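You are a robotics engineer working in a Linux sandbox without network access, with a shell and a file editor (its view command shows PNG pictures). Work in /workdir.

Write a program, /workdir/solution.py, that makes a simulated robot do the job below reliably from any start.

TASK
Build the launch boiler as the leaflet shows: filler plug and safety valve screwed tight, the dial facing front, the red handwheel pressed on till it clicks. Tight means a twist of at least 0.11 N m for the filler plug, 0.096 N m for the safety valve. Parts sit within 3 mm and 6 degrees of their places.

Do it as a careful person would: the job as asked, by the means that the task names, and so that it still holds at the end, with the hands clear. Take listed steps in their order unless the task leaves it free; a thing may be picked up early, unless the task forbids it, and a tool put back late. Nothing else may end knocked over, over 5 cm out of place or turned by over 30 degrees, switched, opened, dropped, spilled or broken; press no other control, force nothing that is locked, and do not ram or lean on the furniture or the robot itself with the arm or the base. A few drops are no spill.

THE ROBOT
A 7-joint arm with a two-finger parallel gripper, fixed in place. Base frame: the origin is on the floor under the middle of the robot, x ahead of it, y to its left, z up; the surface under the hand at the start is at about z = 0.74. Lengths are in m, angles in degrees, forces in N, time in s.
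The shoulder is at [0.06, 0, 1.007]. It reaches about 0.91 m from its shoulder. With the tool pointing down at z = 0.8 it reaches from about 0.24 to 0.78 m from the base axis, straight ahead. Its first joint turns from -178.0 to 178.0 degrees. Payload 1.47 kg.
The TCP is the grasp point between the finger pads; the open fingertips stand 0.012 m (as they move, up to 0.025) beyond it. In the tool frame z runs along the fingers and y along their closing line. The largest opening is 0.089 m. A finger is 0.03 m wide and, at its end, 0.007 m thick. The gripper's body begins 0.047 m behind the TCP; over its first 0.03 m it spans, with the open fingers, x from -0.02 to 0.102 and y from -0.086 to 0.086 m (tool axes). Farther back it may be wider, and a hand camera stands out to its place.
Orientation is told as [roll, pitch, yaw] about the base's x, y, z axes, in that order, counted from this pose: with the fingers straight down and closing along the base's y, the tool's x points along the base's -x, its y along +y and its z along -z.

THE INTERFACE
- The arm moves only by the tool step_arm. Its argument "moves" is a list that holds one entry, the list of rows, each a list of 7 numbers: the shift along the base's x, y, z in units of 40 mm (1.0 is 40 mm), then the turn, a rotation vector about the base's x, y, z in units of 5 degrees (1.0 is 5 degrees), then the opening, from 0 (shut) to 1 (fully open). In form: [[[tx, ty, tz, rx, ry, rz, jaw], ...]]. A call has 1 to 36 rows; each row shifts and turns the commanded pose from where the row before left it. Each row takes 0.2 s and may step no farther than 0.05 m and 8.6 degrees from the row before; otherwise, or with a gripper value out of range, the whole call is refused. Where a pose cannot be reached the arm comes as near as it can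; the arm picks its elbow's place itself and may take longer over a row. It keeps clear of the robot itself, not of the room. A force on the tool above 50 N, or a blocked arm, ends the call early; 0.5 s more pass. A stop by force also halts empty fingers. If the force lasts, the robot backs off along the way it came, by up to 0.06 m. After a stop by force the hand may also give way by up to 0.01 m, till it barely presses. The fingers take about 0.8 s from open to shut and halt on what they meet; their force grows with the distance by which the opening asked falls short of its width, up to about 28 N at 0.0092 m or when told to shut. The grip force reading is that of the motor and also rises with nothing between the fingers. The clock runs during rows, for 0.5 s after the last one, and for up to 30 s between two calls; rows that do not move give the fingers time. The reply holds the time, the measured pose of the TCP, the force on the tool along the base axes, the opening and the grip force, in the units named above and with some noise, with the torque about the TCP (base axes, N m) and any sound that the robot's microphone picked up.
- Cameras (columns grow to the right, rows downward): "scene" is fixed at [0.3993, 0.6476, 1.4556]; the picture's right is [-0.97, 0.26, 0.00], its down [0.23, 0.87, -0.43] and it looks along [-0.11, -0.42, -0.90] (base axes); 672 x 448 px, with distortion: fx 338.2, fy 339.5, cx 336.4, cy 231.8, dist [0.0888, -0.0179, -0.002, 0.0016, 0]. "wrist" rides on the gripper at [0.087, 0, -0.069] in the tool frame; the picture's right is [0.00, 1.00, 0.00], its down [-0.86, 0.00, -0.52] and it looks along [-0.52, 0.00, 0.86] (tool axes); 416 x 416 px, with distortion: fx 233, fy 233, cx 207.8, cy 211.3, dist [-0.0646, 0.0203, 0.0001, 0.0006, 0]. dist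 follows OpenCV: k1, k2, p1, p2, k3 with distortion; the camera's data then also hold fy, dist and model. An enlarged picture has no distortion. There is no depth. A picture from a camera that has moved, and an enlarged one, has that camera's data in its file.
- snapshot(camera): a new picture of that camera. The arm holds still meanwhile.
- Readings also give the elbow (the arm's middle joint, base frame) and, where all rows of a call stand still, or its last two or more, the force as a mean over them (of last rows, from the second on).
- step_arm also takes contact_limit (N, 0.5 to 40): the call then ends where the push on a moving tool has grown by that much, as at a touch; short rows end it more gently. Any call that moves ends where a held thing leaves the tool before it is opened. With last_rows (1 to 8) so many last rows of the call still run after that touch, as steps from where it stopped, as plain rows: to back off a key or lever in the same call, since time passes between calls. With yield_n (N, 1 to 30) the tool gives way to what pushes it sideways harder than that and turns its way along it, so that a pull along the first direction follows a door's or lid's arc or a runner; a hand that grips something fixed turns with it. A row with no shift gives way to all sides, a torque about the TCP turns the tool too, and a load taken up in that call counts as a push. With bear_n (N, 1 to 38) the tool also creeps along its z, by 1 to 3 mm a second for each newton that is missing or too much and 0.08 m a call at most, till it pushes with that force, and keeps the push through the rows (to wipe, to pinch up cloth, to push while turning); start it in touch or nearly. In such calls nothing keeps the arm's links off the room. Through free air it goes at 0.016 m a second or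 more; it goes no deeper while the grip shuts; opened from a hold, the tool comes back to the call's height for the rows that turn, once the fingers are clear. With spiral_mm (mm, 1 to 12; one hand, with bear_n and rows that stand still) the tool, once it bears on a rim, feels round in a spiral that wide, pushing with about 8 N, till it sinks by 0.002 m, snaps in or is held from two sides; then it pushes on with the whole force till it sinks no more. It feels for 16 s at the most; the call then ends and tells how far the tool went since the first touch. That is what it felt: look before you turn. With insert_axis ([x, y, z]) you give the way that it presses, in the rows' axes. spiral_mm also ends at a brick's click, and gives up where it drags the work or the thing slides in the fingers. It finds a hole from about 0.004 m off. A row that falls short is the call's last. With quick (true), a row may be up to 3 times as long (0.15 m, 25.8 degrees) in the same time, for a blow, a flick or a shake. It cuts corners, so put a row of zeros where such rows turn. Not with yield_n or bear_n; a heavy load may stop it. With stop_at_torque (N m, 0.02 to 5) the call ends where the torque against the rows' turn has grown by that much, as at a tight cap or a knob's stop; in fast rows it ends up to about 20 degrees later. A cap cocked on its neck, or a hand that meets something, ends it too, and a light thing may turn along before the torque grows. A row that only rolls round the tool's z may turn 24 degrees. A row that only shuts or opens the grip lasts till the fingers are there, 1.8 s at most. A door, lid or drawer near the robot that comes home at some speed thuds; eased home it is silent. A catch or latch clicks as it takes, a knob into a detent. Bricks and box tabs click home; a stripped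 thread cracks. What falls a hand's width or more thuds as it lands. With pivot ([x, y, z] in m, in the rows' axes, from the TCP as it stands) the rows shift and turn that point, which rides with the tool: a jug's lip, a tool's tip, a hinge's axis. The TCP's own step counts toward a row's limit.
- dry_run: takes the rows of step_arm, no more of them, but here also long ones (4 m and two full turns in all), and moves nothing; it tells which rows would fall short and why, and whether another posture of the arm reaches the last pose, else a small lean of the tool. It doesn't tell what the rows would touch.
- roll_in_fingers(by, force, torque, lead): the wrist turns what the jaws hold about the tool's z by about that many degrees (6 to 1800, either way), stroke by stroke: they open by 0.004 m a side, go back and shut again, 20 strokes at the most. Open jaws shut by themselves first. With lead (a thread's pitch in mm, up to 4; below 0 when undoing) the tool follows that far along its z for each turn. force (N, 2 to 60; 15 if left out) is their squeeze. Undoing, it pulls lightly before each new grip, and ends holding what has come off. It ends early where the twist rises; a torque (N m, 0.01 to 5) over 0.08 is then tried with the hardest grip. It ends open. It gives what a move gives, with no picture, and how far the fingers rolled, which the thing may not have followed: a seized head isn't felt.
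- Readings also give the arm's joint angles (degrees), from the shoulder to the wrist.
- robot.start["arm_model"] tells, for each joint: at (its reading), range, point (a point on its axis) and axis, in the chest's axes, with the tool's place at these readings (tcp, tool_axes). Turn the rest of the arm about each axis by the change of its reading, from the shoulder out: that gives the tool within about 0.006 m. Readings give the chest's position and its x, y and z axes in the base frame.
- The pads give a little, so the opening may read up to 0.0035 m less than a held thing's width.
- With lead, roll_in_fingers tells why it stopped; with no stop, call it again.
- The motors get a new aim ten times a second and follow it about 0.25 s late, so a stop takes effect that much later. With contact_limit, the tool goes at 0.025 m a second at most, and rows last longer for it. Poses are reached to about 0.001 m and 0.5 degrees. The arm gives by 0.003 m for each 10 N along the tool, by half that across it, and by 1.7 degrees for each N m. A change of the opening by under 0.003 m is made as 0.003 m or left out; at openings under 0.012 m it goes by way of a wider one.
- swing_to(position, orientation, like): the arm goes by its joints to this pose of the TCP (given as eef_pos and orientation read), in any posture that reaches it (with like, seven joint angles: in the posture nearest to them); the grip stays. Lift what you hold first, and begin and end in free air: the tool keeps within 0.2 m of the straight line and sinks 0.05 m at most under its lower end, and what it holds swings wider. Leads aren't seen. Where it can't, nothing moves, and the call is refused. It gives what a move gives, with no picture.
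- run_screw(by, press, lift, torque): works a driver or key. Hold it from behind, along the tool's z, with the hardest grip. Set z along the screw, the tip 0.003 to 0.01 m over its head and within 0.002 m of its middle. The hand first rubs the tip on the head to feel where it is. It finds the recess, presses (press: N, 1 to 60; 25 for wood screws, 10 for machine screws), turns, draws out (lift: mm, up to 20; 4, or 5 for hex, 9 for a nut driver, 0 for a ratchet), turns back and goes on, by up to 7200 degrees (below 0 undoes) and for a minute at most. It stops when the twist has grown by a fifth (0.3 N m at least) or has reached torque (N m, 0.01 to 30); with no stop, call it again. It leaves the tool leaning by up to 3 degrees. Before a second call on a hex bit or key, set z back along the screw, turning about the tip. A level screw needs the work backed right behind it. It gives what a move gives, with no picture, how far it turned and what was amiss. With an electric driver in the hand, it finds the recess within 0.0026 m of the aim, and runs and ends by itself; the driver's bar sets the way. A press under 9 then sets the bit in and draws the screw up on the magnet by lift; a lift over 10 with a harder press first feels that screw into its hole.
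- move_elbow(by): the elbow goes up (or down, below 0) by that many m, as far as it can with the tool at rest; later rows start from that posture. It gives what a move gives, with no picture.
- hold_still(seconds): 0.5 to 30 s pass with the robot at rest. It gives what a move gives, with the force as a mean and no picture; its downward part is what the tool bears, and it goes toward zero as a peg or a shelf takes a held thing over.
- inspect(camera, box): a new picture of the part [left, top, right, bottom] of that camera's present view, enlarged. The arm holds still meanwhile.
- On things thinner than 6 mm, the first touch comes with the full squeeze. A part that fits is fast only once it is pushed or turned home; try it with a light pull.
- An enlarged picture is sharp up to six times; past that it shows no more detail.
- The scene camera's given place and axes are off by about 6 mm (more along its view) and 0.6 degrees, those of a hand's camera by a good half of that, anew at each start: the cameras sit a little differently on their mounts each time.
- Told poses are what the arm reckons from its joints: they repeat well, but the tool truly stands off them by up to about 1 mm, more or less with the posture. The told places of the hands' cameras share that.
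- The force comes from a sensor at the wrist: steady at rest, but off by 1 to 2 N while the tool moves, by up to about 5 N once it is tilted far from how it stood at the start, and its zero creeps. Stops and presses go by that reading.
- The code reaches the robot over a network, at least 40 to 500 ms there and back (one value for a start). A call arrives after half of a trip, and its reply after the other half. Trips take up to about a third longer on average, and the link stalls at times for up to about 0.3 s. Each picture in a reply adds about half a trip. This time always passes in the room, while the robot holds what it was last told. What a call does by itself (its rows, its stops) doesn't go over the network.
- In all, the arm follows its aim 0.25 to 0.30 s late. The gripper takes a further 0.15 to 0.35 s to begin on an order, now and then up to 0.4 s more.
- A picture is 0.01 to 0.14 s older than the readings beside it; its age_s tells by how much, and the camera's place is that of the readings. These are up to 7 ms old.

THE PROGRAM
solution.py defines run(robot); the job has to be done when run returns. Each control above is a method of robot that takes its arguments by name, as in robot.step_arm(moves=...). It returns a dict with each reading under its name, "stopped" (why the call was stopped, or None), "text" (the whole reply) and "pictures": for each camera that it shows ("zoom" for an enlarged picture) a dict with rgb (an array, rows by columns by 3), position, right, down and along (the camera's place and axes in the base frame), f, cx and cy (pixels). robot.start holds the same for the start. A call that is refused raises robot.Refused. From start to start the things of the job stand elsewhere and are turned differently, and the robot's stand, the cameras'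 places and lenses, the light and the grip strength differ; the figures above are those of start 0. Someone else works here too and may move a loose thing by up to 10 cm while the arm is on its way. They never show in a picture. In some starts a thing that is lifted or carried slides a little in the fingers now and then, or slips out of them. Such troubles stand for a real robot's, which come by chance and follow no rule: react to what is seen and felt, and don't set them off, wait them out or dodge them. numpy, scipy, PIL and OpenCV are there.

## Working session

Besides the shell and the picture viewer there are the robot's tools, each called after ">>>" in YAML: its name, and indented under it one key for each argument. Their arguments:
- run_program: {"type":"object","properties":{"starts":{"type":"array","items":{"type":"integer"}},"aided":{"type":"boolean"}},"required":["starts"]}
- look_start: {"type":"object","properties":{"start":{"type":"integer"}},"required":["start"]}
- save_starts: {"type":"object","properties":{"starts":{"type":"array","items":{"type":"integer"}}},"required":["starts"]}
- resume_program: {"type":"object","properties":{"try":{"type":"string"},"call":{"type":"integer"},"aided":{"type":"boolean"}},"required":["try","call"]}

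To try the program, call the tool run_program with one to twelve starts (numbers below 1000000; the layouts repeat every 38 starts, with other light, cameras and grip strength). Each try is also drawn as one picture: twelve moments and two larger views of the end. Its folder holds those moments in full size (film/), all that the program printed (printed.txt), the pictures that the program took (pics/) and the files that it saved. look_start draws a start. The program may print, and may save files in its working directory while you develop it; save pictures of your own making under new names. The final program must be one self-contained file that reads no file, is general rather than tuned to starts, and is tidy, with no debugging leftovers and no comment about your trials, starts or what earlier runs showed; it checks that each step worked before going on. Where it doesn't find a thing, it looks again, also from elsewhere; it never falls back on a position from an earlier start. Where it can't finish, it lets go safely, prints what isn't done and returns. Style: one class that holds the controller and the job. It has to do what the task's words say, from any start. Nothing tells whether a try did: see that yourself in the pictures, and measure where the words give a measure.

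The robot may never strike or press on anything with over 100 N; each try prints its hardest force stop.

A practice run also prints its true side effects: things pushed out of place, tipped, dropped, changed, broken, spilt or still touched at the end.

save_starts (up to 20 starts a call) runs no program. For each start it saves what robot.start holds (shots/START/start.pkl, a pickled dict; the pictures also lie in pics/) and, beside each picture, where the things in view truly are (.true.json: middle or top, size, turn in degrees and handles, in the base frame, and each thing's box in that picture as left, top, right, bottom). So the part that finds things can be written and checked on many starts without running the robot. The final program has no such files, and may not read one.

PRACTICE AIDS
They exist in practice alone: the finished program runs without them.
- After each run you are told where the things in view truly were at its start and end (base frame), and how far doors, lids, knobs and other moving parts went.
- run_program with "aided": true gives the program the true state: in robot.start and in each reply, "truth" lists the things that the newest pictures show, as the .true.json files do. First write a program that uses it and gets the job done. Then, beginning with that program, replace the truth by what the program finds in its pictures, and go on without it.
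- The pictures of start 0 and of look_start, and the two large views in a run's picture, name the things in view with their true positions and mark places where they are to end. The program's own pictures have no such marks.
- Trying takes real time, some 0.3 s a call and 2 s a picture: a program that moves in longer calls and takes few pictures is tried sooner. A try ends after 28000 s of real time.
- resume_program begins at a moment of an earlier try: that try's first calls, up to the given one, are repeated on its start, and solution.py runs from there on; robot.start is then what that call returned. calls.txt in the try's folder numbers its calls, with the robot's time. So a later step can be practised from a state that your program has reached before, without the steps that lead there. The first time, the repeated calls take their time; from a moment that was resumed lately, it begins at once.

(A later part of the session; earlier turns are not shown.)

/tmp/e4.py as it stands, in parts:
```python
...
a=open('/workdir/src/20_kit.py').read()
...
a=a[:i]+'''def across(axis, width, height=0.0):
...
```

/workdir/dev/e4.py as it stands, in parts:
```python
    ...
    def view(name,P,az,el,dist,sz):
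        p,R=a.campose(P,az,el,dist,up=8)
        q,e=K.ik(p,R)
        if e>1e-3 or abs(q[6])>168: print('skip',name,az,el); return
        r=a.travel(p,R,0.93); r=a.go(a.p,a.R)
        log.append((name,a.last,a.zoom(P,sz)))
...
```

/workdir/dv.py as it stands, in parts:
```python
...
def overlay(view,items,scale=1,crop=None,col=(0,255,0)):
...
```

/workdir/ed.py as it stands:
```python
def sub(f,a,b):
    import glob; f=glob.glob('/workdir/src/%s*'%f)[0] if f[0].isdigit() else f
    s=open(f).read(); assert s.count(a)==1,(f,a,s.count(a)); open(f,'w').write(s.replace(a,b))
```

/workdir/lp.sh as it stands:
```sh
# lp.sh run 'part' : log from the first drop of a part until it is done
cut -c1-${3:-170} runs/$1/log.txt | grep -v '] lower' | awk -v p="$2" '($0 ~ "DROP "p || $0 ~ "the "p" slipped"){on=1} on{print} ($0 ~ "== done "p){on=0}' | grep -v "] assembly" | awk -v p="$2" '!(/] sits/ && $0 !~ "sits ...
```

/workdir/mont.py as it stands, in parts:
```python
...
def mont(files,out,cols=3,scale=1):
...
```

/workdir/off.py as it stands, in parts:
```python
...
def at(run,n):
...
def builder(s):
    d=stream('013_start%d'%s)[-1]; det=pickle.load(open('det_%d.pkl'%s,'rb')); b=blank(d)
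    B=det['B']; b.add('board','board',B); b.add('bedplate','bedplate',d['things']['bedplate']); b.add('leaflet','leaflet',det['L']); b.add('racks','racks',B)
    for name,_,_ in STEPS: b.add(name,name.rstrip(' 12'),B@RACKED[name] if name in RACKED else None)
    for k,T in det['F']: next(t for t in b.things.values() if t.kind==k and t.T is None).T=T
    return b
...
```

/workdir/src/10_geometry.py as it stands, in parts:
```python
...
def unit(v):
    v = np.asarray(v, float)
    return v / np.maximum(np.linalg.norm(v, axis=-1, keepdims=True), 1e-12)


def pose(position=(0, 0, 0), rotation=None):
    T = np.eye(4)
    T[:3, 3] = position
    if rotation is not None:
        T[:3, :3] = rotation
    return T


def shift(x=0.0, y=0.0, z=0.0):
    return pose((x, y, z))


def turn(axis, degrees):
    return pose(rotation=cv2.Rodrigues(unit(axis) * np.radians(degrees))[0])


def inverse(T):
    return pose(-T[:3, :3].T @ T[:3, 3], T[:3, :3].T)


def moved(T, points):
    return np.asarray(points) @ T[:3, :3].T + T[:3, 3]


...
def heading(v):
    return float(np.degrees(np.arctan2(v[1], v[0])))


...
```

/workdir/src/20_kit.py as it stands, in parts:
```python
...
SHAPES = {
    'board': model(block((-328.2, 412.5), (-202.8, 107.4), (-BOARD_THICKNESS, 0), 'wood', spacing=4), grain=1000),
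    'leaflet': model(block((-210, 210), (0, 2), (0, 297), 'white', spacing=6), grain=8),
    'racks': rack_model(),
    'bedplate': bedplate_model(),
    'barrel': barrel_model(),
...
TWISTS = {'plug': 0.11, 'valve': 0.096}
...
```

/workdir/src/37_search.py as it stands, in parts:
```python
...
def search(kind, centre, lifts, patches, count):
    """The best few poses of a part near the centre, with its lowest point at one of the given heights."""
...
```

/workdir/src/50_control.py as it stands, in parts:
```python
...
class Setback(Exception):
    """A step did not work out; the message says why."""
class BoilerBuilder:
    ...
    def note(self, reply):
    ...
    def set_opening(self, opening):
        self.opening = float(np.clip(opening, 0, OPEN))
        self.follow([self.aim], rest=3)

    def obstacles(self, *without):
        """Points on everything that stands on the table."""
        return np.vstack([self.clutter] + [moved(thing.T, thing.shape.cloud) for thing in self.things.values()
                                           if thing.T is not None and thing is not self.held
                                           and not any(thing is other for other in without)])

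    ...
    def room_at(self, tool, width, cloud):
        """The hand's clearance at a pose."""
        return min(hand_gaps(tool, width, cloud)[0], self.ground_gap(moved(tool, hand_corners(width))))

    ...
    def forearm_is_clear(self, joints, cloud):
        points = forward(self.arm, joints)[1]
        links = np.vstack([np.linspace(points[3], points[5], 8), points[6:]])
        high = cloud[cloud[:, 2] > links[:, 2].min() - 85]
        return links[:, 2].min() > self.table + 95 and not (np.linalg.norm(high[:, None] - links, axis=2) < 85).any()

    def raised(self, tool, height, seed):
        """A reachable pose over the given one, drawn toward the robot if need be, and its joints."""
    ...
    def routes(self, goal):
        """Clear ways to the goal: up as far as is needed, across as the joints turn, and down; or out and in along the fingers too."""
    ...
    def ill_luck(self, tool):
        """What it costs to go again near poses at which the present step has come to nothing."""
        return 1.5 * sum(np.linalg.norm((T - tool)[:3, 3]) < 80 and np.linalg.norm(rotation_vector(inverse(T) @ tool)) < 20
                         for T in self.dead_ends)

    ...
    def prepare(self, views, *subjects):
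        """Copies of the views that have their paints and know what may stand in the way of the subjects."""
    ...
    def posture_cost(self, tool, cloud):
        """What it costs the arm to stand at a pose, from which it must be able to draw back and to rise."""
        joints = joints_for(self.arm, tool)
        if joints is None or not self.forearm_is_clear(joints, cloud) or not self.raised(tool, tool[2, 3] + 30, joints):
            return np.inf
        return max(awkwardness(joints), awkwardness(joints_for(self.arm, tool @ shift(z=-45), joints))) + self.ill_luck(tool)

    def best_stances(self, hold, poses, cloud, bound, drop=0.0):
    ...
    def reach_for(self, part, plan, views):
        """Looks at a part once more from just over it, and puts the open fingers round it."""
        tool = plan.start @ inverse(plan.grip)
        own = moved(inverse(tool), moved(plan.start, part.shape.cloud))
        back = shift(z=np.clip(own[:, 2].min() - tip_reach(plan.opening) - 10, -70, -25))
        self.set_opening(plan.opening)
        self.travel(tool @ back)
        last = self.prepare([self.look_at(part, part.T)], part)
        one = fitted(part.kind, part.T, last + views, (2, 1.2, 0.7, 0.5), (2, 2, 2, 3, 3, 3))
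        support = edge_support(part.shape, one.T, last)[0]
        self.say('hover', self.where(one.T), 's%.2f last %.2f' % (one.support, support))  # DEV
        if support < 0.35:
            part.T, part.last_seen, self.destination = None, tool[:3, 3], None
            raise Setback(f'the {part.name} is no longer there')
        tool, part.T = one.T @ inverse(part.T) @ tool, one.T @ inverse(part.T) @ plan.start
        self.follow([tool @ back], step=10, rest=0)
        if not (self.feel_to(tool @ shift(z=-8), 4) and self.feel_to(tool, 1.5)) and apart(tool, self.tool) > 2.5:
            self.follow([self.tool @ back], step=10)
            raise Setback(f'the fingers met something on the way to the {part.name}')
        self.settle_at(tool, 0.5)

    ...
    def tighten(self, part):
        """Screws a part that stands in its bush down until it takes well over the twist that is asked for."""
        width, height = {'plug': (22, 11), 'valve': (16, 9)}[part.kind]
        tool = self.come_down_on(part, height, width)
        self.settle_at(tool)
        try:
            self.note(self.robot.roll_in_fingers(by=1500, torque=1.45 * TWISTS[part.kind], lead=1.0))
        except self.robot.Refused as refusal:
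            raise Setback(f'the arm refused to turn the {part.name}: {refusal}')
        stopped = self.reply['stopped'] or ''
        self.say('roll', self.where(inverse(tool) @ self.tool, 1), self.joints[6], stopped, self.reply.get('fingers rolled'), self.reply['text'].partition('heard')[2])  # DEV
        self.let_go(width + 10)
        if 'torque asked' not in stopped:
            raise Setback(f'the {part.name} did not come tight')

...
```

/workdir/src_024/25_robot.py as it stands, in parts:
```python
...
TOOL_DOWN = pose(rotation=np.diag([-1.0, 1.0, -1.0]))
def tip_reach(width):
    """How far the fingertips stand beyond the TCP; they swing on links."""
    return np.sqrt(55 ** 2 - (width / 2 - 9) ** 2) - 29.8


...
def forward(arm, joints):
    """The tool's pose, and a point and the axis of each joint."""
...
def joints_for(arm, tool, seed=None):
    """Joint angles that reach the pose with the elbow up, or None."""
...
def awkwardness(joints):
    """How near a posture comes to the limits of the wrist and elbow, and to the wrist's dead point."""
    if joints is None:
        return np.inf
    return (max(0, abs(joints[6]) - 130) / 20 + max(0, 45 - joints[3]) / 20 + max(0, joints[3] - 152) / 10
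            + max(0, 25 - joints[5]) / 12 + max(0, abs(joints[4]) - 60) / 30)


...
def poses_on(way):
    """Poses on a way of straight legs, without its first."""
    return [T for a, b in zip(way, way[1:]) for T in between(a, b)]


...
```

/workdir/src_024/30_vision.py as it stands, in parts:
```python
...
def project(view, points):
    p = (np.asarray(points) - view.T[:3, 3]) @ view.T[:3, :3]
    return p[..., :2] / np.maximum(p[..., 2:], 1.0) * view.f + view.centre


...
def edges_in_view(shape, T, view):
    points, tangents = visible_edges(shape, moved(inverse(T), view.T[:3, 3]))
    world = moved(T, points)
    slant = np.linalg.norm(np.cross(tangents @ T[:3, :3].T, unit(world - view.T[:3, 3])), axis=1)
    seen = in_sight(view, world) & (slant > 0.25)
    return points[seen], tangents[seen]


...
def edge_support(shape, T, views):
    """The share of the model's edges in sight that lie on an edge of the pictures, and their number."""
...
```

```bash
cd /workdir && sh lp.sh 024_start157 'shield 2' 190 | cut -c1-175| head -70; grep -v '] lower' runs/024_start162/log.txt | grep -B6 -A1 'no longer' | cut -c1-170
```

```text
[537 943s p106] DROP shield 2 (-184.0 -87.3 98.8 | 0.6 71.3 179.9)
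[538 945s p106] heard  thud
the shield 2 slipped out of the fingers
[568 987s p116] found shield (-180.5 -62.9 2.1 | 69.6 -95.2 174.8) s0.82 i0.91 o0.18
[576 1010s p119] located shield 2 (-180.5 -63.4 2.5 | 69.4 -95.1 -5.1) s0.92 i0.99 o0.23 moved 0.7
there is no grip for the shield 2
[584 1052s p121] off by [-1.4  -1.05 -0.43  0.    0.   -0.  ]
[587 1055s p122] located shield 2 (-180.5 -63.3 2.4 | 69.4 -95.1 -5.1) s0.93 i0.99 o0.24 moved 0.2
there is no grip for the shield 2
[597 1099s p125] located shield 2 (-180.6 -63.3 2.5 | 69.4 -95.0 -5.1) s0.93 i0.98 o0.25 moved 0.1
[597 1099s p125] push (-245.6 -123.1 27.9 | 180.0 -166.6 -149.9) (-228.3 -113.1 27.9 | 180.0 -166.6 -149.9)
[619 1150s p128] found shield (-179.0 -60.3 1.8 | 71.1 -93.1 177.0) s0.91 i0.95 o0.19
[627 1172s p131] located shield 2 (-178.9 -60.8 2.5 | 70.8 -92.9 -3.0) s0.92 i0.99 o0.24 moved 1.0
[627 1172s p131] push (-249.5 -84.5 27.9 | 180.0 -166.6 -179.9) (-209.5 -84.4 27.9 | 180.0 -166.6 -179.9)
[652 1224s p134] found shield (-146.0 -58.3 2.5 | 72.8 -89.5 -179.7) s0.83 i0.99 o0.17
[661 1247s p137] located shield 2 (-146.3 -58.7 3.0 | 72.8 -89.4 -179.6) s0.92 i0.98 o0.25 moved 0.6
[661 1247s p137] push (-178.1 -27.2 27.9 | 180.0 -166.6 120.1) (-158.1 -61.8 27.9 | 180.0 -166.6 120.1)
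[686 1301s p140] found shield (-136.3 -75.0 8.6 | 89.9 -99.2 170.8) s0.88 i0.91 o0.17
[692 1318s p142] off by [-1.58  0.43  0.46 -0.    0.    0.01]
[695 1321s p143] located shield 2 (-136.2 -75.4 9.1 | 89.9 -99.2 -9.3) s0.99 i1.00 o0.23 moved 0.7
[695 1321s p143] plan shield 2 via cost 6.1 pitch -142 w50 open 63/63 tip [ 6.   2.1 25. ] lean 30 41
[699 1338s p144] hover (-136.4 -75.1 8.8 | 90.1 -99.2 -9.2) s0.99 last 1.00
[707 1352s p144] grip w50.0 of 50.0 27.7 [ 0.4 -0.3  0.2] [-0.   0.3]
[712 1362s p145] in hand s0.84 (-0.0 -0.0 0.2 | 0.0 -0.0 0.0)
[737 1408s p148] located shield 2 (71.3 -3.7 62.3 | 90.0 -89.6 -179.8) s0.94 i0.96 o0.31 moved 1.5
[737 1408s p148] plan shield 2 final cost 5.9 pitch 60 w4 open 17/17 tip [ 4.3 -0.  55.2] lean 32 60
[741 1419s p149] hover (71.3 -3.8 62.3 | 90.0 -89.6 -179.7) s0.96 last 1.00
[748 1431s p149] grip w4.0 of 4.0 25.5 [ 0.5 -0.5  0.1] [-0.2 -0.4]
[750 1434s p149] stopped: stopped in row 3: the held thing left the tool; the commanded pose is now the measured one [ 0.3 -0.3  0. ]
the shield 2 slipped out of the fingers
[778 1476s p159] found shield (73.6 -49.7 11.9 | 6.8 173.7 81.6) s0.76 i0.58 o0.26
[785 1488s p162] located shield 2 (74.9 -50.5 13.4 | 8.0 171.9 -98.3) s0.92 i0.85 o0.25 moved 1.7
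[785 1488s p162] plan shield 2 final cost 1.5 pitch -8 w4 open 17/17 tip [14.4  0.  30.2] lean 11 7
[789 1499s p163] hover (74.6 -50.4 13.2 | 8.1 171.1 -98.2) s0.92 last 0.96
[795 1510s p163] grip w4.0 of 4.0 25.7 [ 0.4 -0.5  0.1] [0. 0.]
[800 1519s p164] in hand s0.97 (0.0 0.1 0.1 | -0.1 -0.0 -0.2)
[815 1541s p165] seated (0.4 -0.5 0.7 | -0.1 -0.3 -0.1) [0.3 0.2 4.1]
[824 1551s p167] sits shield 2 s0.91 n375 best 0.91 (0.2 0.2 0.3 | -0.1 -0.0 0.1)
[824 1551s p167] == done shield 2 cpu 192 rss 271
[137 203s p33] sits burner s0.83 n456 best 0.83 (0.5 0.1 0.2 | 1.4 -0.3 0.1)
[137 203s p33] == done burner cpu 38 rss 282
[145 221s p36] located wick 1 (-48.7 -213.5 -11.2 | 0.2 77.2 45.2) s0.90 i0.66 o0.00 moved 1.5
[145 221s p36] plan wick 1 final cost 4.9 pitch 15 w12 open 25/25 tip [-7.3 -0.  11.8] lean 15 15
[148 231s p36] off by [ 0.01  0.99 -1.22  0.01 -0.   -0.  ]
[151 234s p37] hover (-48.6 -213.5 -11.2 | 0.2 104.0 45.2) s0.90 last 0.00
the wick 1 is no longer there
[170 258s p40] found wick (-49.3 -212.9 -12.1 | 1.4 -16.9 45.2) s0.76 i0.72 o0.01
[178 278s p43] located wick 1 (-48.9 -213.4 -11.0 | 0.3 37.1 45.2) s0.90 i0.69 o0.00 moved 1.2
[178 278s p43] plan wick 1 final cost 5.1 pitch 8 w12 open 25/25 tip [-9.7 -0.  11.2] lean 8 7
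[182 288s p44] hover (-48.9 -213.4 -11.0 | 0.2 52.9 45.2) s0.90 last 0.00
the wick 1 is no longer there
[201 313s p47] found wick (-48.5 -213.4 4.6 | 177.9 147.9 45.1) s0.74 i0.65 o0.01
[209 334s p50] located wick 1 (-48.8 -213.5 4.8 | 179.8 -126.4 45.1) s0.90 i0.72 o0.00 moved 0.4
[209 334s p50] plan wick 1 final cost 5.3 pitch 15 w12 open 25/25 tip [-7.3 -0.  11.8] lean 15 15
[213 345s p51] hover (-48.8 -213.5 4.8 | 179.8 -107.7 45.1) s0.90 last 0.00
the wick 1 is no longer there
[233 370s p54] found wick (-49.2 -212.7 -12.3 | 0.7 -68.4 45.2) s0.76 i0.65 o0.00
```

```bash
cd /workdir && grep -v '] lower' runs/024_start164/log.txt | grep -v '] assembly' | grep -B7 -A3 'no clear way$\|did not come tight\|no longer' | cut -c1-175 | head -90; grep -v '] lower' runs/024_start166/log.txt | grep -B7 -A3 'no clear way$\|no longer' | cut -c1-175
```

```text
[83 91s p25] found wick (-298.9 -213.0 -12.1 | 3.7 83.3 44.6) s0.68 i0.55 o0.02
[83 91s p25] found wick (-159.6 -80.8 -0.4 | 1.0 -7.3 44.6) s0.63 i0.69 o0.04
[92 150s p28] located valve (224.1 -40.6 7.7 | 89.8 -100.0 -9.5) s0.78 i0.91 o0.06 moved 1.3
[100 170s p31] located funnel (91.6 125.2 3.1 | 92.5 88.7 -3.3) s0.91 i0.88 o0.05 moved 2.4
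[108 195s p34] located burner (-129.6 -156.9 -0.0 | 0.4 -151.6 86.6) s0.87 i0.94 o0.03 moved 1.8
[108 195s p34] plan burner final cost 1.2 pitch 0 w30 open 43/43 tip [ 0.   0.  10.5] lean 0 0
[112 208s p35] hover (-129.5 -156.9 -0.2 | 0.3 -157.6 86.6) s0.66 last 0.22
the burner is no longer there
[133 242s p38] found burner (-96.7 -132.4 0.3 | 1.1 45.7 89.3) s0.69 i0.87 o0.06
[141 265s p41] located burner (-96.8 -131.6 0.3 | 0.7 -165.1 89.1) s0.87 i0.94 o0.04 moved 0.7
[141 265s p41] plan burner final cost 1.5 pitch 0 w84 open 89/89 tip [ 0.   0.  11.5] lean 1 0
--
[533 1045s p107] grip w50.0 of 50.0 27.4 [ 0.4  0.  -0.2] [ 0.1 -0.3]
[538 1056s p108] in hand s0.91 (0.0 -0.2 1.1 | 0.7 -0.0 -0.0)
[564 1097s p111] located shield 1 (72.4 -53.1 61.9 | 89.8 90.5 -178.7) s0.93 i0.94 o0.46 moved 2.0
[564 1097s p111] plan shield 1 final cost 5.1 pitch 60 w4 open 17/17 tip [ 5.8  0.  52.6] lean 32 60
[565 1104s p111] travel: no clear way 93.3 [ 34.  14.   5. 108.  18.  62.  75.] 0
[569 1111s p111] travel: no clear way 232.7 [ 54.  30.   1.  57.  -9. 124.  10.] 0
[573 1116s p111] travel: no clear way 232.7 [ 53.  30.   2.  57.  -9. 124.  10.] 0
the arm did not get there: no clear way
[580 1125s p114] located shield 1 (72.3 -53.0 61.8 | 89.8 90.5 -178.7) s0.92 i0.91 o0.47 moved 0.1
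[580 1125s p114] plan shield 1 final cost 7.0 pitch 60 w4 open 17/17 tip [ 5.8  0.  52.6] lean 32 60
[581 1131s p114] travel: no clear way 92.6 [ 47.  14.  -9. 107.  22.  63.  72.] 0
[585 1138s p114] travel: no clear way 232.4 [ 54.  30.   0.  57.  -8. 124.  10.] 0
[589 1143s p114] travel: no clear way 232.9 [ 54.  30.   1.  57.  -8. 124.  10.] 0
the arm did not get there: no clear way
[596 1152s p117] located shield 1 (72.2 -53.0 61.7 | 89.9 90.5 -178.9) s0.93 i0.94 o0.42 moved 0.2
[596 1152s p117] plan shield 1 final cost 8.9 pitch 60 w4 open 17/17 tip [ 5.8  0.  52.6] lean 32 60
[597 1159s p117] travel: no clear way 92.2 [ 48.  14. -10. 107.  22.  63.  72.] 0
[601 1166s p117] travel: no clear way 232.8 [ 54.  30.   0.  57.  -8. 124.  10.] 0
[605 1171s p117] travel: no clear way 233.0 [ 54.  30.   1.  57.  -8. 124.  10.] 0
the arm did not get there: no clear way
[612 1180s p120] located shield 1 (72.2 -53.2 61.8 | 89.8 90.5 -178.8) s0.93 i0.95 o0.46 moved 0.2
[612 1180s p120] plan shield 1 final cost 9.3 pitch 60 w4 open 17/17 tip [ 4.3 -0.  55.2] lean 32 60
[613 1186s p120] travel: no clear way 104.4 [ 48.  14. -10. 107.  22.  63.  72.] 0
[617 1197s p120] travel: no clear way 234.1 [  51.   31.    6.   55.  -10.  125. -169.] 0
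[621 1202s p120] travel: no clear way 234.2 [  53.   31.    2.   55.   -9.  125. -170.] 0
the arm did not get there: no clear way
[629 1216s p123] located shield 1 (72.2 -53.0 61.9 | 89.8 90.5 -178.8) s0.93 i0.93 o0.44 moved 0.2
[629 1216s p123] plan shield 1 final cost 11.2 pitch 60 w4 open 17/17 tip [ 5.8  0.  52.6] lean 32 60
[630 1222s p123] travel: no clear way 92.2 [ 72.  17. -37. 106.  30.  66.  66.] 0
[634 1229s p123] travel: no clear way 231.8 [ 54.  30.   0.  57.  -8. 124.   9.] 0
[638 1235s p123] travel: no clear way 232.1 [ 54.  30.   0.  57.  -8. 124.  10.] 0
the arm did not get there: no clear way
[645 1244s p126] located shield 1 (72.3 -53.0 61.7 | 89.8 90.5 -178.8) s0.93 i0.94 o0.44 moved 0.3
[645 1244s p126] plan shield 1 final cost 11.7 pitch 60 w4 open 17/17 tip [ 4.3 -0.  55.2] lean 32 60
[646 1250s p126] travel: no clear way 104.3 [ 48.  14. -11. 107.  21.  63.  72.] 0
[650 1261s p126] travel: no clear way 234.3 [  52.   31.    5.   56.  -10.  125. -170.] 0
[654 1266s p126] travel: no clear way 234.0 [  53.   31.    2.   56.   -9.  125. -170.] 0
the arm did not get there: no clear way
[662 1280s p129] located shield 1 (72.3 -53.1 61.7 | 89.8 90.5 -178.7) s0.93 i0.95 o0.45 moved 0.1
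[662 1280s p129] plan shield 1 final cost 12.9 pitch 68 w4 open 17/17 tip [ 7.   0.  57.1] lean 26 67
[666 1291s p130] hover (72.1 -53.1 61.5 | 89.9 90.7 -178.8) s0.94 last 0.96
--
[922 1838s p169] hover (224.0 -40.7 8.1 | 89.8 -99.7 -9.3) s0.77 last 0.73
[930 1852s p169] grip w18.5 of 17.6 28.0 [ 1.  -1.8 -0.9] [0.  0.8]
[936 1868s p170] in hand s0.76 (0.0 0.2 -0.4 | -0.1 0.0 0.0)
[946 1884s p171] seated (-0.4 0.0 -0.4 | 0.1 0.2 -0.1) [-0.1  1.   3. ]
[953 1902s p171] off by [-1.26 -0.76  0.98  0.   -0.    0.  ]
[958 1905s p173] sits valve s0.85 n149 best 0.85 (-0.0 -0.0 -0.0 | 0.1 -0.0 0.4)
[968 1992s p174] roll (-0.1 -0.6 3.0 | -0.9 0.2 -149.5) 160.0  1110.0 
the valve did not come tight
[979 2016s p177] located valve (3.3 0.5 105.1 | 0.6 51.8 -13.6) s0.86 i0.90 o0.11 moved 3.4
[985 2032s p179] sits valve s0.74 n149 best 0.74 (0.1 -0.0 -1.7 | 0.8 0.5 1.5)
[989 2047s p179] off by [ 0.55 -0.79 -1.21  0.    0.   -0.01]
[1356 2340s p281] sits dial s0.81 n141 best 0.81 (0.0 0.0 -0.1 | -0.0 0.1 0.0)
[1361 2357s p282] assembly [-0.8  0.9 -0.7] yaw -0.01 bedplate [-0.  0. -0.] s0.65 n304 barrel [-0.1 -0.  -0. ] s0.68 n401
[1369 2360s p287] assembly [ 0.6 -0.2 -0.2] yaw -0.04 bedplate [ 0. -0. -0.] s0.63 n375 barrel [0. 0. 0.] s0.65 n463
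[1390 2381s p294] found wheel (368.8 -17.4 11.4 | 177.8 -111.0 -135.1) s0.59 i0.89 o0.02
[1398 2398s p297] located wheel (368.3 -16.8 11.4 | 179.6 153.2 -131.4) s0.93 i0.91 o0.03 moved 0.9
[1398 2398s p297] plan wheel final cost 2.2 pitch 8 w32 open 45/45 tip [-12.4   0.    2.1] lean 7 7
[1403 2416s p298] hover (368.3 -16.8 11.5 | 179.6 157.3 -131.4) s0.65 last 0.14
the wheel is no longer there
[1423 2447s p301] found wheel (333.3 -91.4 11.3 | 177.3 70.6 -85.4) s0.61 i0.89 o0.03
[1431 2466s p304] located wheel (333.4 -90.5 2.7 | 0.2 -38.9 49.6) s0.94 i0.91 o0.03 moved 0.7
[1431 2466s p304] plan wheel final cost 2.3 pitch 0 w32 open 45/45 tip [ 0.   0.  -0.5] lean 0 0
--
[1483 2559s p310] press 21 [ 0.5  1.1 -2. ] [-4.8 -5.3 19.6] True
[1485 2562s p310] == done wheel cpu 243 rss 329
[1494 2583s p313] located separator (-356.0 -58.8 6.5 | 89.9 176.5 86.3) s0.90 i0.94 o0.00 moved 2.6
[1494 2583s p313] plan separator final cost 4.2 pitch 68 w36 open 49/49 tip [-7.7  0.  31. ] lean 22 67
[1495 2590s p313] travel: no clear way 76.8 [ 63.  36.  33.  95. -43.  54. -92.] 0
[1499 2597s p313] travel: no clear way 292.1 [ 90.  30.   3.  57. -16. 110. -41.] 0
[1503 2601s p313] travel: no clear way 291.9 [ 90.  30.   3.  58. -16. 110. -41.] 0
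the arm did not get there: no clear way
[1511 2619s p316] located separator (-356.1 -58.7 6.6 | 89.9 176.4 86.3) s0.92 i0.95 o0.00 moved 0.2
[1511 2619s p316] plan separator final cost 5.6 pitch 82 w36 open 49/49 tip [-5.5  0.  42.4] lean 17 82
[1515 2631s p317] hover (-355.7 -58.6 7.0 | 89.9 176.5 86.4) s0.88 last 0.87
```

```bash
cd /workdir && cat > t47.py <<'E'
from off import *
b=at('024_start162',37); ims=[]
for n in (37,44,51):
    v=b.view(n); ims.append(overlay(v,[(SHAPES['wick'],b.things['wick 1'].T)],scale=400/max(v.size)))
    p=b.things['wick 1']; print(project(v,moved(p.T,p.shape.middle)),v.size,len(edges_in_view(p.shape,p.T,v)[0]),len(edges_in_view(p.shape,p.T,b.prepare([v],p)[0])[0]), moved(inverse(v.tool),moved(p.T,p.shape.middle)))
mont(ims,'v/a.png',3)
E
python t47.py; cat runs/02[024]_*/log.txt | python -c "
import sys,re,collections,numpy as np
d=collections.defaultdict(list)
for l in sys.stdin:
    m=re.search(r'\] (located|found) (.+?)( \d)? \(.*s(\d\.\d\d) i',l)
    if m: d[m[2],m[1]].append(float(m[4]))
for k in sorted(d): print(k,len(d[k]),np.percentile(d[k],[0,10,50,90]).round(2))
"
```

```text
[208.06 218.92] [416 416] 64 0 [ 7.79 -0.46 51.92]
[212.99 213.32] [416 416] 65 0 [ 9.07 -0.11 52.91]
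[213.58 218.41] [416 416] 64 0 [ 6.72  0.85 51.44]
('barrel', 'found') 6 [0.54 0.55 0.62 0.66]
('barrel', 'located') 35 [0.55 0.58 0.65 0.68]
('bend', 'found') 5 [0.58 0.59 0.61 0.69]
('bend', 'located') 33 [0.55 0.67 0.79 0.85]
('burner', 'found') 31 [0.5  0.56 0.63 0.69]
('burner', 'located') 34 [0.65 0.8  0.84 0.88]
('dial', 'found') 48 [0.42 0.57 0.61 0.71]
('dial', 'located') 49 [0.46 0.83 0.89 0.93]
('dome', 'found') 36 [0.45 0.59 0.65 0.73]
('dome', 'located') 35 [0.36 0.78 0.89 0.92]
('funnel', 'found') 36 [0.51 0.69 0.75 0.82]
('funnel', 'located') 30 [0.85 0.87 0.91 0.93]
('funnel top', 'found') 35 [0.52 0.59 0.75 0.85]
('funnel top', 'located') 31 [0.79 0.88 0.96 0.98]
('plug', 'found') 44 [0.42 0.57 0.72 0.91]
('plug', 'located') 59 [0.47 0.58 0.9  0.98]
('saddle', 'found') 11 [0.71 0.74 0.84 0.88]
('saddle', 'located') 68 [0.84 0.87 0.9  0.96]
('separator', 'found') 34 [0.55 0.6  0.72 0.77]
('separator', 'located') 30 [0.83 0.87 0.92 0.94]
('separator top', 'found') 38 [0.43 0.61 0.7  0.76]
('separator top', 'located') 30 [0.47 0.76 0.85 0.91]
('shield', 'found') 26 [0.57 0.63 0.78 0.9 ]
('shield', 'located') 113 [0.46 0.62 0.84 0.93]
('valve', 'found') 33 [0.52 0.54 0.64 0.74]
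('valve', 'located') 34 [0.73 0.75 0.8  0.84]
('wheel', 'found') 43 [0.45 0.53 0.6  0.66]
('wheel', 'located') 44 [0.57 0.83 0.9  0.94]
('wick', 'found') 81 [0.52 0.59 0.67 0.74]
('wick', 'located') 108 [0.72 0.79 0.91 0.94]
```

```bash
cd /workdir && cat > t48.py <<'E'
from off import *
for run,n,name in (('024_start164',112,'shield 1'),('024_start166',314,'separator')):
    b=at(run,n); p=b.things[name]; b.tool=b.aim=b.S[n-1]['tool']; b.joints=joints_for(b.arm,b.tool)
    plan=b.plan(p); print(plan.cost,plan.pitch,plan.width)
    tool = plan.start @ inverse(plan.grip)
    own = moved(inverse(tool), moved(plan.start, p.shape.cloud))
    back = shift(z=np.clip(own[:, 2].min() - tip_reach(plan.opening) - 10, -70, -25)); b.width=plan.opening
    goal=tool@back; cloud=b.obstacles()
    print('back',back[2,3],'room',b.room_at(goal,round(b.width),cloud),b.room_at(tool,round(b.width),b.obstacles(p)),'joints',joints_for(b.arm,goal),joints_for(b.arm,tool),b.joints)
    print(len(list(b.routes(goal))))
    for back in (0,50):
      finish=goal@shift(z=-back)
      for h in b.table+np.array([130,170,210,250,290,340]):
        first,last=b.raised(b.tool,h,b.joints),b.raised(finish,h,joints_for(b.arm,goal))
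        if first is None or last is None: print(back,h,'no raise',first is None,last is None); continue
        across=[(forward(b.arm,q)[0],q) for q in np.linspace(first[1],last[1],20)[1:-1]]
        print(back,h,'across %.1f'%min(b.room_at(T,round(b.width),cloud) for T,q in across[1:]),all(b.forearm_is_clear(q,cloud) for T,q in across),'legs %.1f'%min(b.room_at(T,round(b.width),cloud) for T in poses_on([last[0],finish,goal])), last[1].round())
E
python t48.py; grep -c dry_run runs/024_start164/calls.txt; sed -n 563,574p runs/024_start164/calls.txt;  sed -n 1493,1504p runs/024_start166/calls.txt
```

```text
5.071708135483139 60.0 4
back -47.445000437824646 room 10.0 3.33172607421875 joints None [ 53.03  57.82  -0.4   49.76  -7.39 103.73  10.63] [ 37.63  13.69   0.86 107.56  18.7   62.23  74.27]
0
0 870.5071025142646 across 4.8 True legs 7.0 [ 54.  60.  -0.  40.  -7. 112.  10.]
0 910.5071025142646 across 15.0 True legs 10.0 [ 54.  63.  -0.  29.  -8. 119.   9.]
0 950.5071025142646 across 15.0 True legs 10.0 [ 54.  49.  -0.  47.  -8. 115.  10.]
0 990.5071025142646 across 15.0 True legs 10.0 [ 54.  56.  -0.  29.  -8. 127.   8.]
0 1030.5071025142647 across 15.0 True legs 10.0 [ 54.  40.  -0.  49.  -8. 122.   9.]
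0 1080.5071025142647 across 15.0 True legs 10.0 [ 54.  30.  -0.  57.  -8. 124.   9.]
50 870.5071025142646 across 15.0 True legs 10.0 [ 54.  45.  -0.  58.  -7. 108.  11.]
50 910.5071025142646 across 15.0 True legs 10.0 [ 54.  45.  -0.  58.  -7. 108.  11.]
50 950.5071025142646 across 15.0 True legs 10.0 [ 54.  46.  -0.  53.  -7. 113.  11.]
50 990.5071025142646 across 15.0 True legs 10.0 [ 55.  48.  -0.  42.  -8. 121.  10.]
50 1030.5071025142647 across 15.0 True legs 10.0 [ 55.  35.  -0.  58.  -7. 119.  10.]
50 1080.5071025142647 across 15.0 True legs 10.0 [ 55.  41.  -0.  39.  -8. 131.   9.]
4.2344442927616 67.5 36
back -44.141922243853884 room 14.50877857208252 6.086002769516654 joints None [ 90.05  65.85  -1.12  45.8  -13.71  85.53 -38.57] [  90.31   30.75   -1.47   96.69  -20.21   46.08 -105.37]
0
0 870.3421933118493 across 15.0 True legs 14.5 [ 91.  59.  -1.  43. -14.  95. -40.]
0 910.3421933118493 across 15.0 True legs 14.5 [ 91.  61.  -1.  32. -14. 104. -42.]
0 950.3421933118493 across 15.0 True legs 14.5 [ 92.  49.  -1.  48. -14. 101. -41.]
0 990.3421933118493 across 15.0 True legs 14.5 [ 92.  54.  -1.  32. -14. 111. -43.]
0 1030.3421933118493 across 15.0 True legs 14.5 [ 92.  40.  -1.  50. -14. 108. -42.]
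0 1080.3421933118493 across 15.0 True legs 14.5 [ 93.  30.  -0.  57. -15. 110. -42.]
50 870.3421933118493 across 15.0 True legs 14.5 [ 92.  54.  -1.  51. -13.  92. -38.]
50 910.3421933118493 across 15.0 True legs 14.5 [ 92.  54.  -1.  45. -13.  99. -39.]
50 950.3421933118493 across 15.0 True legs 14.5 [ 93.  59.  -1.  30. -14. 109. -42.]
50 990.3421933118493 across 15.0 True legs 14.5 [ 93.  42.  -1.  52. -14. 103. -40.]
50 1030.3421933118493 across 15.0 True legs 14.5 [ 93.  47.  -1.  36. -14. 113. -42.]
50 1080.3421933118493 across 15.0 True legs 14.5 [ 94.  35.  -1.  49. -15. 113. -42.]
203
563 1096.7 s step_arm
564 1096.9 s inspect
565 1103.6 s step_arm
566 1103.9 s dry_run
567 1106.2 s step_arm
568 1108.2 s step_arm
569 1110.7 s swing_to
570 1110.9 s dry_run
571 1113.2 s step_arm
572 1114.5 s step_arm
573 1116.0 s swing_to
574 1116.3 s dry_run
1493 2583.2 s step_arm
1494 2583.3 s inspect
1495 2590.3 s step_arm
1496 2590.4 s dry_run
1497 2592.2 s step_arm
1498 2594.6 s step_arm
1499 2596.6 s swing_to
1500 2596.7 s dry_run
1501 2598.5 s step_arm
1502 2599.5 s step_arm
1503 2600.6 s swing_to
1504 2600.8 s dry_run
```

```bash
cd /workdir && cat > t49.py <<'E'
from off import *
b=builder(0); arm=b.arm; rng=np.random.default_rng(0)
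def seeded(tool,mode):
    wrist = tool[:3, 3] - 250 * tool[:3, 2] - arm.points[0]
    r=np.hypot(*wrist[:2]); lean=np.degrees(np.arcsin(np.clip(unit(wrist*(1,1,0))@tool[:3,2],-1,1)))
    if mode==0: j=np.array([heading(wrist), 10, 0, 110, 0, 60, 0.0])
    else:
        j2,j4=np.interp(r,(250,450,680),(-15,15,55)),np.interp(r,(250,450,680),(145,110,60))
        j=np.array([heading(wrist), j2, 0, j4, 0, max(25,180-j2-j4-lean), 0.0])
    rest = forward(arm, j)[0][:3, :3].T @ tool[:3, :3]
    j[6] = heading((rest[0, 0] + rest[1, 1], rest[1, 0] - rest[0, 1]))
    lim=arm.limits.copy(); arm.limits[6]=(-999,999); q=joints_for(arm,tool,j); arm.limits=lim
    return q
res=[]
for i in range(1500):
    a=rng.uniform(-40,90); r=rng.uniform(280,800)
    T=pose((r*np.cos(np.radians(a)),r*np.sin(np.radians(a)),rng.uniform(760,1050)))@turn(Z,rng.uniform(0,360))@turn(X,rng.uniform(0,80))@turn(Z,rng.uniform(0,360))@TOOL_DOWN
    q=[seeded(T,m) for m in (0,1)]; res.append([x is not None for x in q]+[0 if any(x is None for x in q) else abs(q[0]-q[1])[:6].max()]+[awkwardness(np.r_[x[:6],0]) if x is not None else np.nan for x in q])
res=np.array(res); print(res[:,:2].mean(0),'only0',(res[:,0]>res[:,1]).sum(),'only1',(res[:,0]<res[:,1]).sum(),np.percentile(res[:,2],[50,90,99]),np.nanmean(res[(res[:,0]*res[:,1])>0,3:],0))
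print(arm.limits.T)
E
python t49.py
```

```text
[0.77 0.77] only0 2 only1 0 [ 0.38  4.43 56.47] [0.45 0.49]
[[-171. -112. -171.   26. -171.  -91. -171.]
 [ 171.  114.  171.  166.  171.  174.  171.]]
```

```bash
cd /workdir && python - <<'E'
from ed import sub
sub('50','''        return max(awkwardness(joints), awkwardness(joints_for(self.arm, tool @ shift(z=-45), joints))) + self.ill_luck(tool)
''','''        near, far = (awkwardness(joints_for(self.arm, tool @ shift(z=-back), joints)) for back in (40, 60))
        return max(awkwardness(joints), near, min(far, near + 2)) + self.ill_luck(tool)
''')
sub('50','''        back = shift(z=np.clip(own[:, 2].min() - tip_reach(plan.opening) - 10, -70, -25))
        self.set_opening(plan.opening)''','''        back = shift(z=np.clip(own[:, 2].min() - tip_reach(plan.opening) - 10, -70, -25))
        while joints_for(self.arm, tool @ back) is None and back[2, 3] < -20:
            back = back @ shift(z=5)
        self.set_opening(plan.opening)''')
sub('50','''        support = edge_support(part.shape, one.T, last)[0]
''','''        support, count = edge_support(part.shape, one.T, last)
''')
sub('50','''        if support < 0.35:
            part.T, part.last_seen, self.destination''','''        if support < 0.35 and count > 15:
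            part.T, part.last_seen, self.destination''')
sub('50','''        try:
            self.note(self.robot.roll_in_fingers(by=1500, torque=1.45 * TWISTS[part.kind], lead=1.0))
        except self.robot.Refused as refusal:
            raise Setback(f'the arm refused to turn the {part.name}: {refusal}')
        stopped = self.reply['stopped'] or ''
''','''        for _ in range(2):
            try:
                stopped = self.note(self.robot.roll_in_fingers(by=1500, torque=1.45 * TWISTS[part.kind], lead=1.0))['stopped'] or ''
            except self.robot.Refused as refusal:
                stopped = str(refusal)
            if stopped:
                break
''')
E
grep -h '] roll' runs/02[024]_*/log.txt | cut -c1-220 | awk '{$1=$2=$3="";print}' | sort -k5 | cut -c1-200 | head -70; sh lp.sh 024_start158 bend | cut -c1-170 | head -20
```

```text
   roll (0.1 0.3 1.7 | -0.0 -1.1 120.7) 71.1 the twist at the wrist rose to the torque asked for 1054.0
   roll (-0.3 1.1 2.5 | -0.1 -0.1 120.7) 68.2 the twist at the wrist rose to the torque asked for 1048.0
   roll (-0.5 1.4 3.6 | -0.1 -0.4 120.2) 74.3 the twist at the wrist rose to the torque asked for 1080.0
   roll (-2.2 -0.3 2.8 | -0.2 -0.8 119.5) 65.8 the twist at the wrist rose to the torque asked for 1066.0
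   roll (-0.3 0.5 4.9 | -0.2 0.3 141.3) 92.2 the twist at the wrist rose to the torque asked for 1070.0
   roll (-0.9 1.5 2.6 | -0.3 -0.1 119.2) 67.8 the twist at the wrist rose to the torque asked for 1060.0
   roll (-0.4 1.1 3.6 | -0.3 -0.1 121.6) 50.4 the twist at the wrist rose to the torque asked for 1058.0
   roll (-0.9 -0.8 3.5 | -0.3 1.3 117.9) 53.4 the twist at the wrist rose to the torque asked for 1052.0
   roll (-0.9 1.2 2.2 | -0.4 -0.9 118.0) 74.2 the twist at the wrist rose to the torque asked for 1060.0
   roll (-1.9 -1.2 2.4 | -0.4 1.5 119.7) 62.6 the twist at the wrist rose to the torque asked for 1069.0
   roll (-1.9 1.4 2.7 | -0.5 -0.1 118.5) 74.3 the twist at the wrist rose to the torque asked for 1070.0
   roll (-0.1 0.9 4.1 | -0.5 -0.1 147.3) 99.9 the twist at the wrist rose to the torque asked for 1059.0
   roll (-0.7 -0.4 3.2 | -0.7 0.0 118.3) 60.0 the twist at the wrist rose to the torque asked for 1061.0
   roll (0.6 -1.2 2.8 | -0.8 -0.1 125.2) 79.9 the twist at the wrist rose to the torque asked for 1051.0
   roll (0.6 0.1 2.6 | -0.8 -0.3 148.7) 101.8 the twist at the wrist rose to the torque asked for 1060.0
   roll (-1.8 0.9 3.5 | -0.8 -0.5 148.5) 84.7 the twist at the wrist rose to the torque asked for 1079.0
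   roll (-0.1 -0.6 3.0 | -0.9 0.2 -149.5) 160.0 1110.0
   roll (0.8 -1.9 2.9 | -1.0 0.8 164.7) 113.9 the twist at the wrist rose to the torque asked for 1078.0
   roll (-1.9 -0.2 2.6 | -1.1 0.1 122.8) 59.8 the twist at the wrist rose to the torque asked for 1074.0
   roll (0.7 -0.4 4.0 | -1.2 0.4 140.1) 75.5 the twist at the wrist rose to the torque asked for 1087.0
   roll (-0.0 -0.7 1.8 | 0.1 -0.0 122.0) 69.1 the twist at the wrist rose to the torque asked for 1063.0
   roll (-0.0 0.7 2.7 | 0.1 -1.0 118.6) 49.1 the twist at the wrist rose to the torque asked for 1064.0
   roll (-1.4 1.0 2.7 | 0.1 0.3 143.0) 93.3 the twist at the wrist rose to the torque asked for 1070.0
   roll (0.0 -0.6 -0.5 | 0.1 0.3 2.7) -37.0 the twist at the wrist rose to the torque asked for 0.0
   roll (0.3 0.4 2.6 | 0.2 0.7 149.6) 91.0 the twist at the wrist rose to the torque asked for 1057.0
   roll (-0.6 -0.3 1.4 | 0.3 -0.2 118.3) 65.6 the twist at the wrist rose to the torque asked for 1069.0
   roll (-1.4 1.0 4.1 | 0.3 -0.5 141.7) 92.0 the twist at the wrist rose to the torque asked for 1070.0
   roll (-0.6 0.9 1.5 | 0.3 -0.9 143.2) 77.8 the twist at the wrist rose to the torque asked for 1064.0
   roll (0.2 1.0 6.0 | 0.4 -0.5 118.8) 70.0 the twist at the wrist rose to the torque asked for 1070.0
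   roll (0.2 -0.3 2.4 | 0.4 -0.7 115.2) 70.0 the twist at the wrist rose to the torque asked for 1078.0
   roll (-1.8 -0.2 1.8 | 0.4 -0.9 127.8) 82.2 the twist at the wrist rose to the torque asked for 1071.0
   roll (-0.5 0.0 3.6 | 0.5 -0.8 126.6) 84.1 the twist at the wrist rose to the torque asked for 1060.0
   roll (-1.1 0.6 1.0 | 0.7 -0.1 140.2) 91.0 the twist at the wrist rose to the torque asked for 1074.0
   roll (0.2 0.9 2.2 | 0.7 -0.4 120.4) 56.6 the twist at the wrist rose to the torque asked for 1073.0
   roll (-2.3 2.5 2.9 | 0.7 -0.7 122.0) 78.3 the twist at the wrist rose to the torque asked for 1060.0
   roll (0.2 -0.6 0.5 | 0.7 1.3 140.3) 82.8 the twist at the wrist rose to the torque asked for 1089.0
   roll (-0.2 -1.5 2.8 | 0.8 -0.3 117.5) 70.4 the twist at the wrist rose to the torque asked for 1059.0
   roll (-2.3 1.0 3.3 | 0.9 -0.6 117.9) 69.3 the twist at the wrist rose to the torque asked for 1070.0
   roll (0.6 -0.4 3.3 | 0.9 -0.7 143.2) 88.8 the twist at the wrist rose to the torque asked for 1070.0
   roll (-1.9 -0.8 3.0 | 0.9 -0.8 146.1) 82.2 the twist at the wrist rose to the torque asked for 1069.0
   roll (-0.7 0.3 0.9 | 1.0 0.2 123.1) 58.4 the twist at the wrist rose to the torque asked for 1073.0
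   roll (-0.1 0.6 1.7 | 1.0 0.2 143.9) 85.1 the twist at the wrist rose to the torque asked for 1070.0
   roll (-0.6 -0.4 4.0 | 1.1 -0.4 122.5) 51.9 the twist at the wrist rose to the torque asked for 1062.0
   roll (-0.6 -0.4 3.9 | 1.1 -0.5 140.7) 74.3 the twist at the wrist rose to the torque asked for 1085.0
   roll (0.7 -1.0 1.6 | 1.1 0.8 142.5) 84.2 the twist at the wrist rose to the torque asked for 1090.0
   roll (-1.1 -0.6 2.3 | 1.2 -0.1 140.1) 85.1 the twist at the wrist rose to the torque asked for 1080.0
   roll (-0.6 0.2 5.2 | 1.3 -0.3 137.9) 84.2 the twist at the wrist rose to the torque asked for 1081.0
the bend slipped out of the fingers
[1861 3177s p426] found bend (-264.8 -150.4 7.8 | 98.8 -0.7 89.6) s0.58 i0.62 o0.00
[1868 3193s p429] located bend (-264.0 -150.7 7.1 | 96.9 -1.4 88.7) s0.70 i0.82 o0.00 moved 1.1
[1868 3193s p429] plan bend via cost 11.4 pitch -38 w46 open 59/59 tip [-0.   7.4 14.9] lean 59 37
[1872 3206s p430] hover (-263.8 -151.2 6.5 | 97.0 -1.5 88.6) s0.72 last 0.78
[1880 3218s p430] grip w44.0 of 46.0 22.7 [ 0.6  0.6 -0.9] [ 0.4 -0.6]
[1882 3220s p430] travel: no clear way 526.9 [-30.  75.  68. 150. -45.  14. -62.] 0
[1886 3226s p430] travel: no clear way 555.8 [-45.  77. 114. 145. -25.  44. -46.] 0
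[1890 3230s p430] travel: no clear way 540.8 [-47.  79. 116. 143. -23.  49. -46.] 0
the arm did not get there: no clear way
[1893 3243s p430] off by [ 1.44 -0.69 -0.16  0.   -0.   -0.  ]
[1896 3245s p431] pitch? s0.77 vs 0.45 (3.1 -0.1 6.0 | -0.0 5.9 0.5)
[1896 3245s p431] in hand s0.77 (3.1 -0.1 6.0 | -0.0 5.9 0.5)
[1917 3273s p431] travel: no clear way 171.2 [-34.  71.  70. 150. -42.  20. -65.] 0
[1929 3300s p434] located bend (-263.7 -151.8 6.1 | 96.9 -1.7 87.9) s0.69 i0.78 o0.01 moved 3.2
[1929 3300s p434] plan bend via cost 4.6 pitch -98 w52 open 65/65 tip [-0.  -2.3 22.3] lean 3 8
[1933 3313s p435] hover (-263.7 -152.2 6.8 | 97.1 -1.7 87.9) s0.65 last 0.63
[1941 3325s p435] grip w49.6 of 51.5 22.9 [-1.2  0.1  3.7] [0.5 0.5]
[1942 3326s p435] stopped: stopped in row 4: the held thing left the tool; the commanded pose is now the measured one [-0.8  0.5  0.4]
the bend slipped out of the fingers
```

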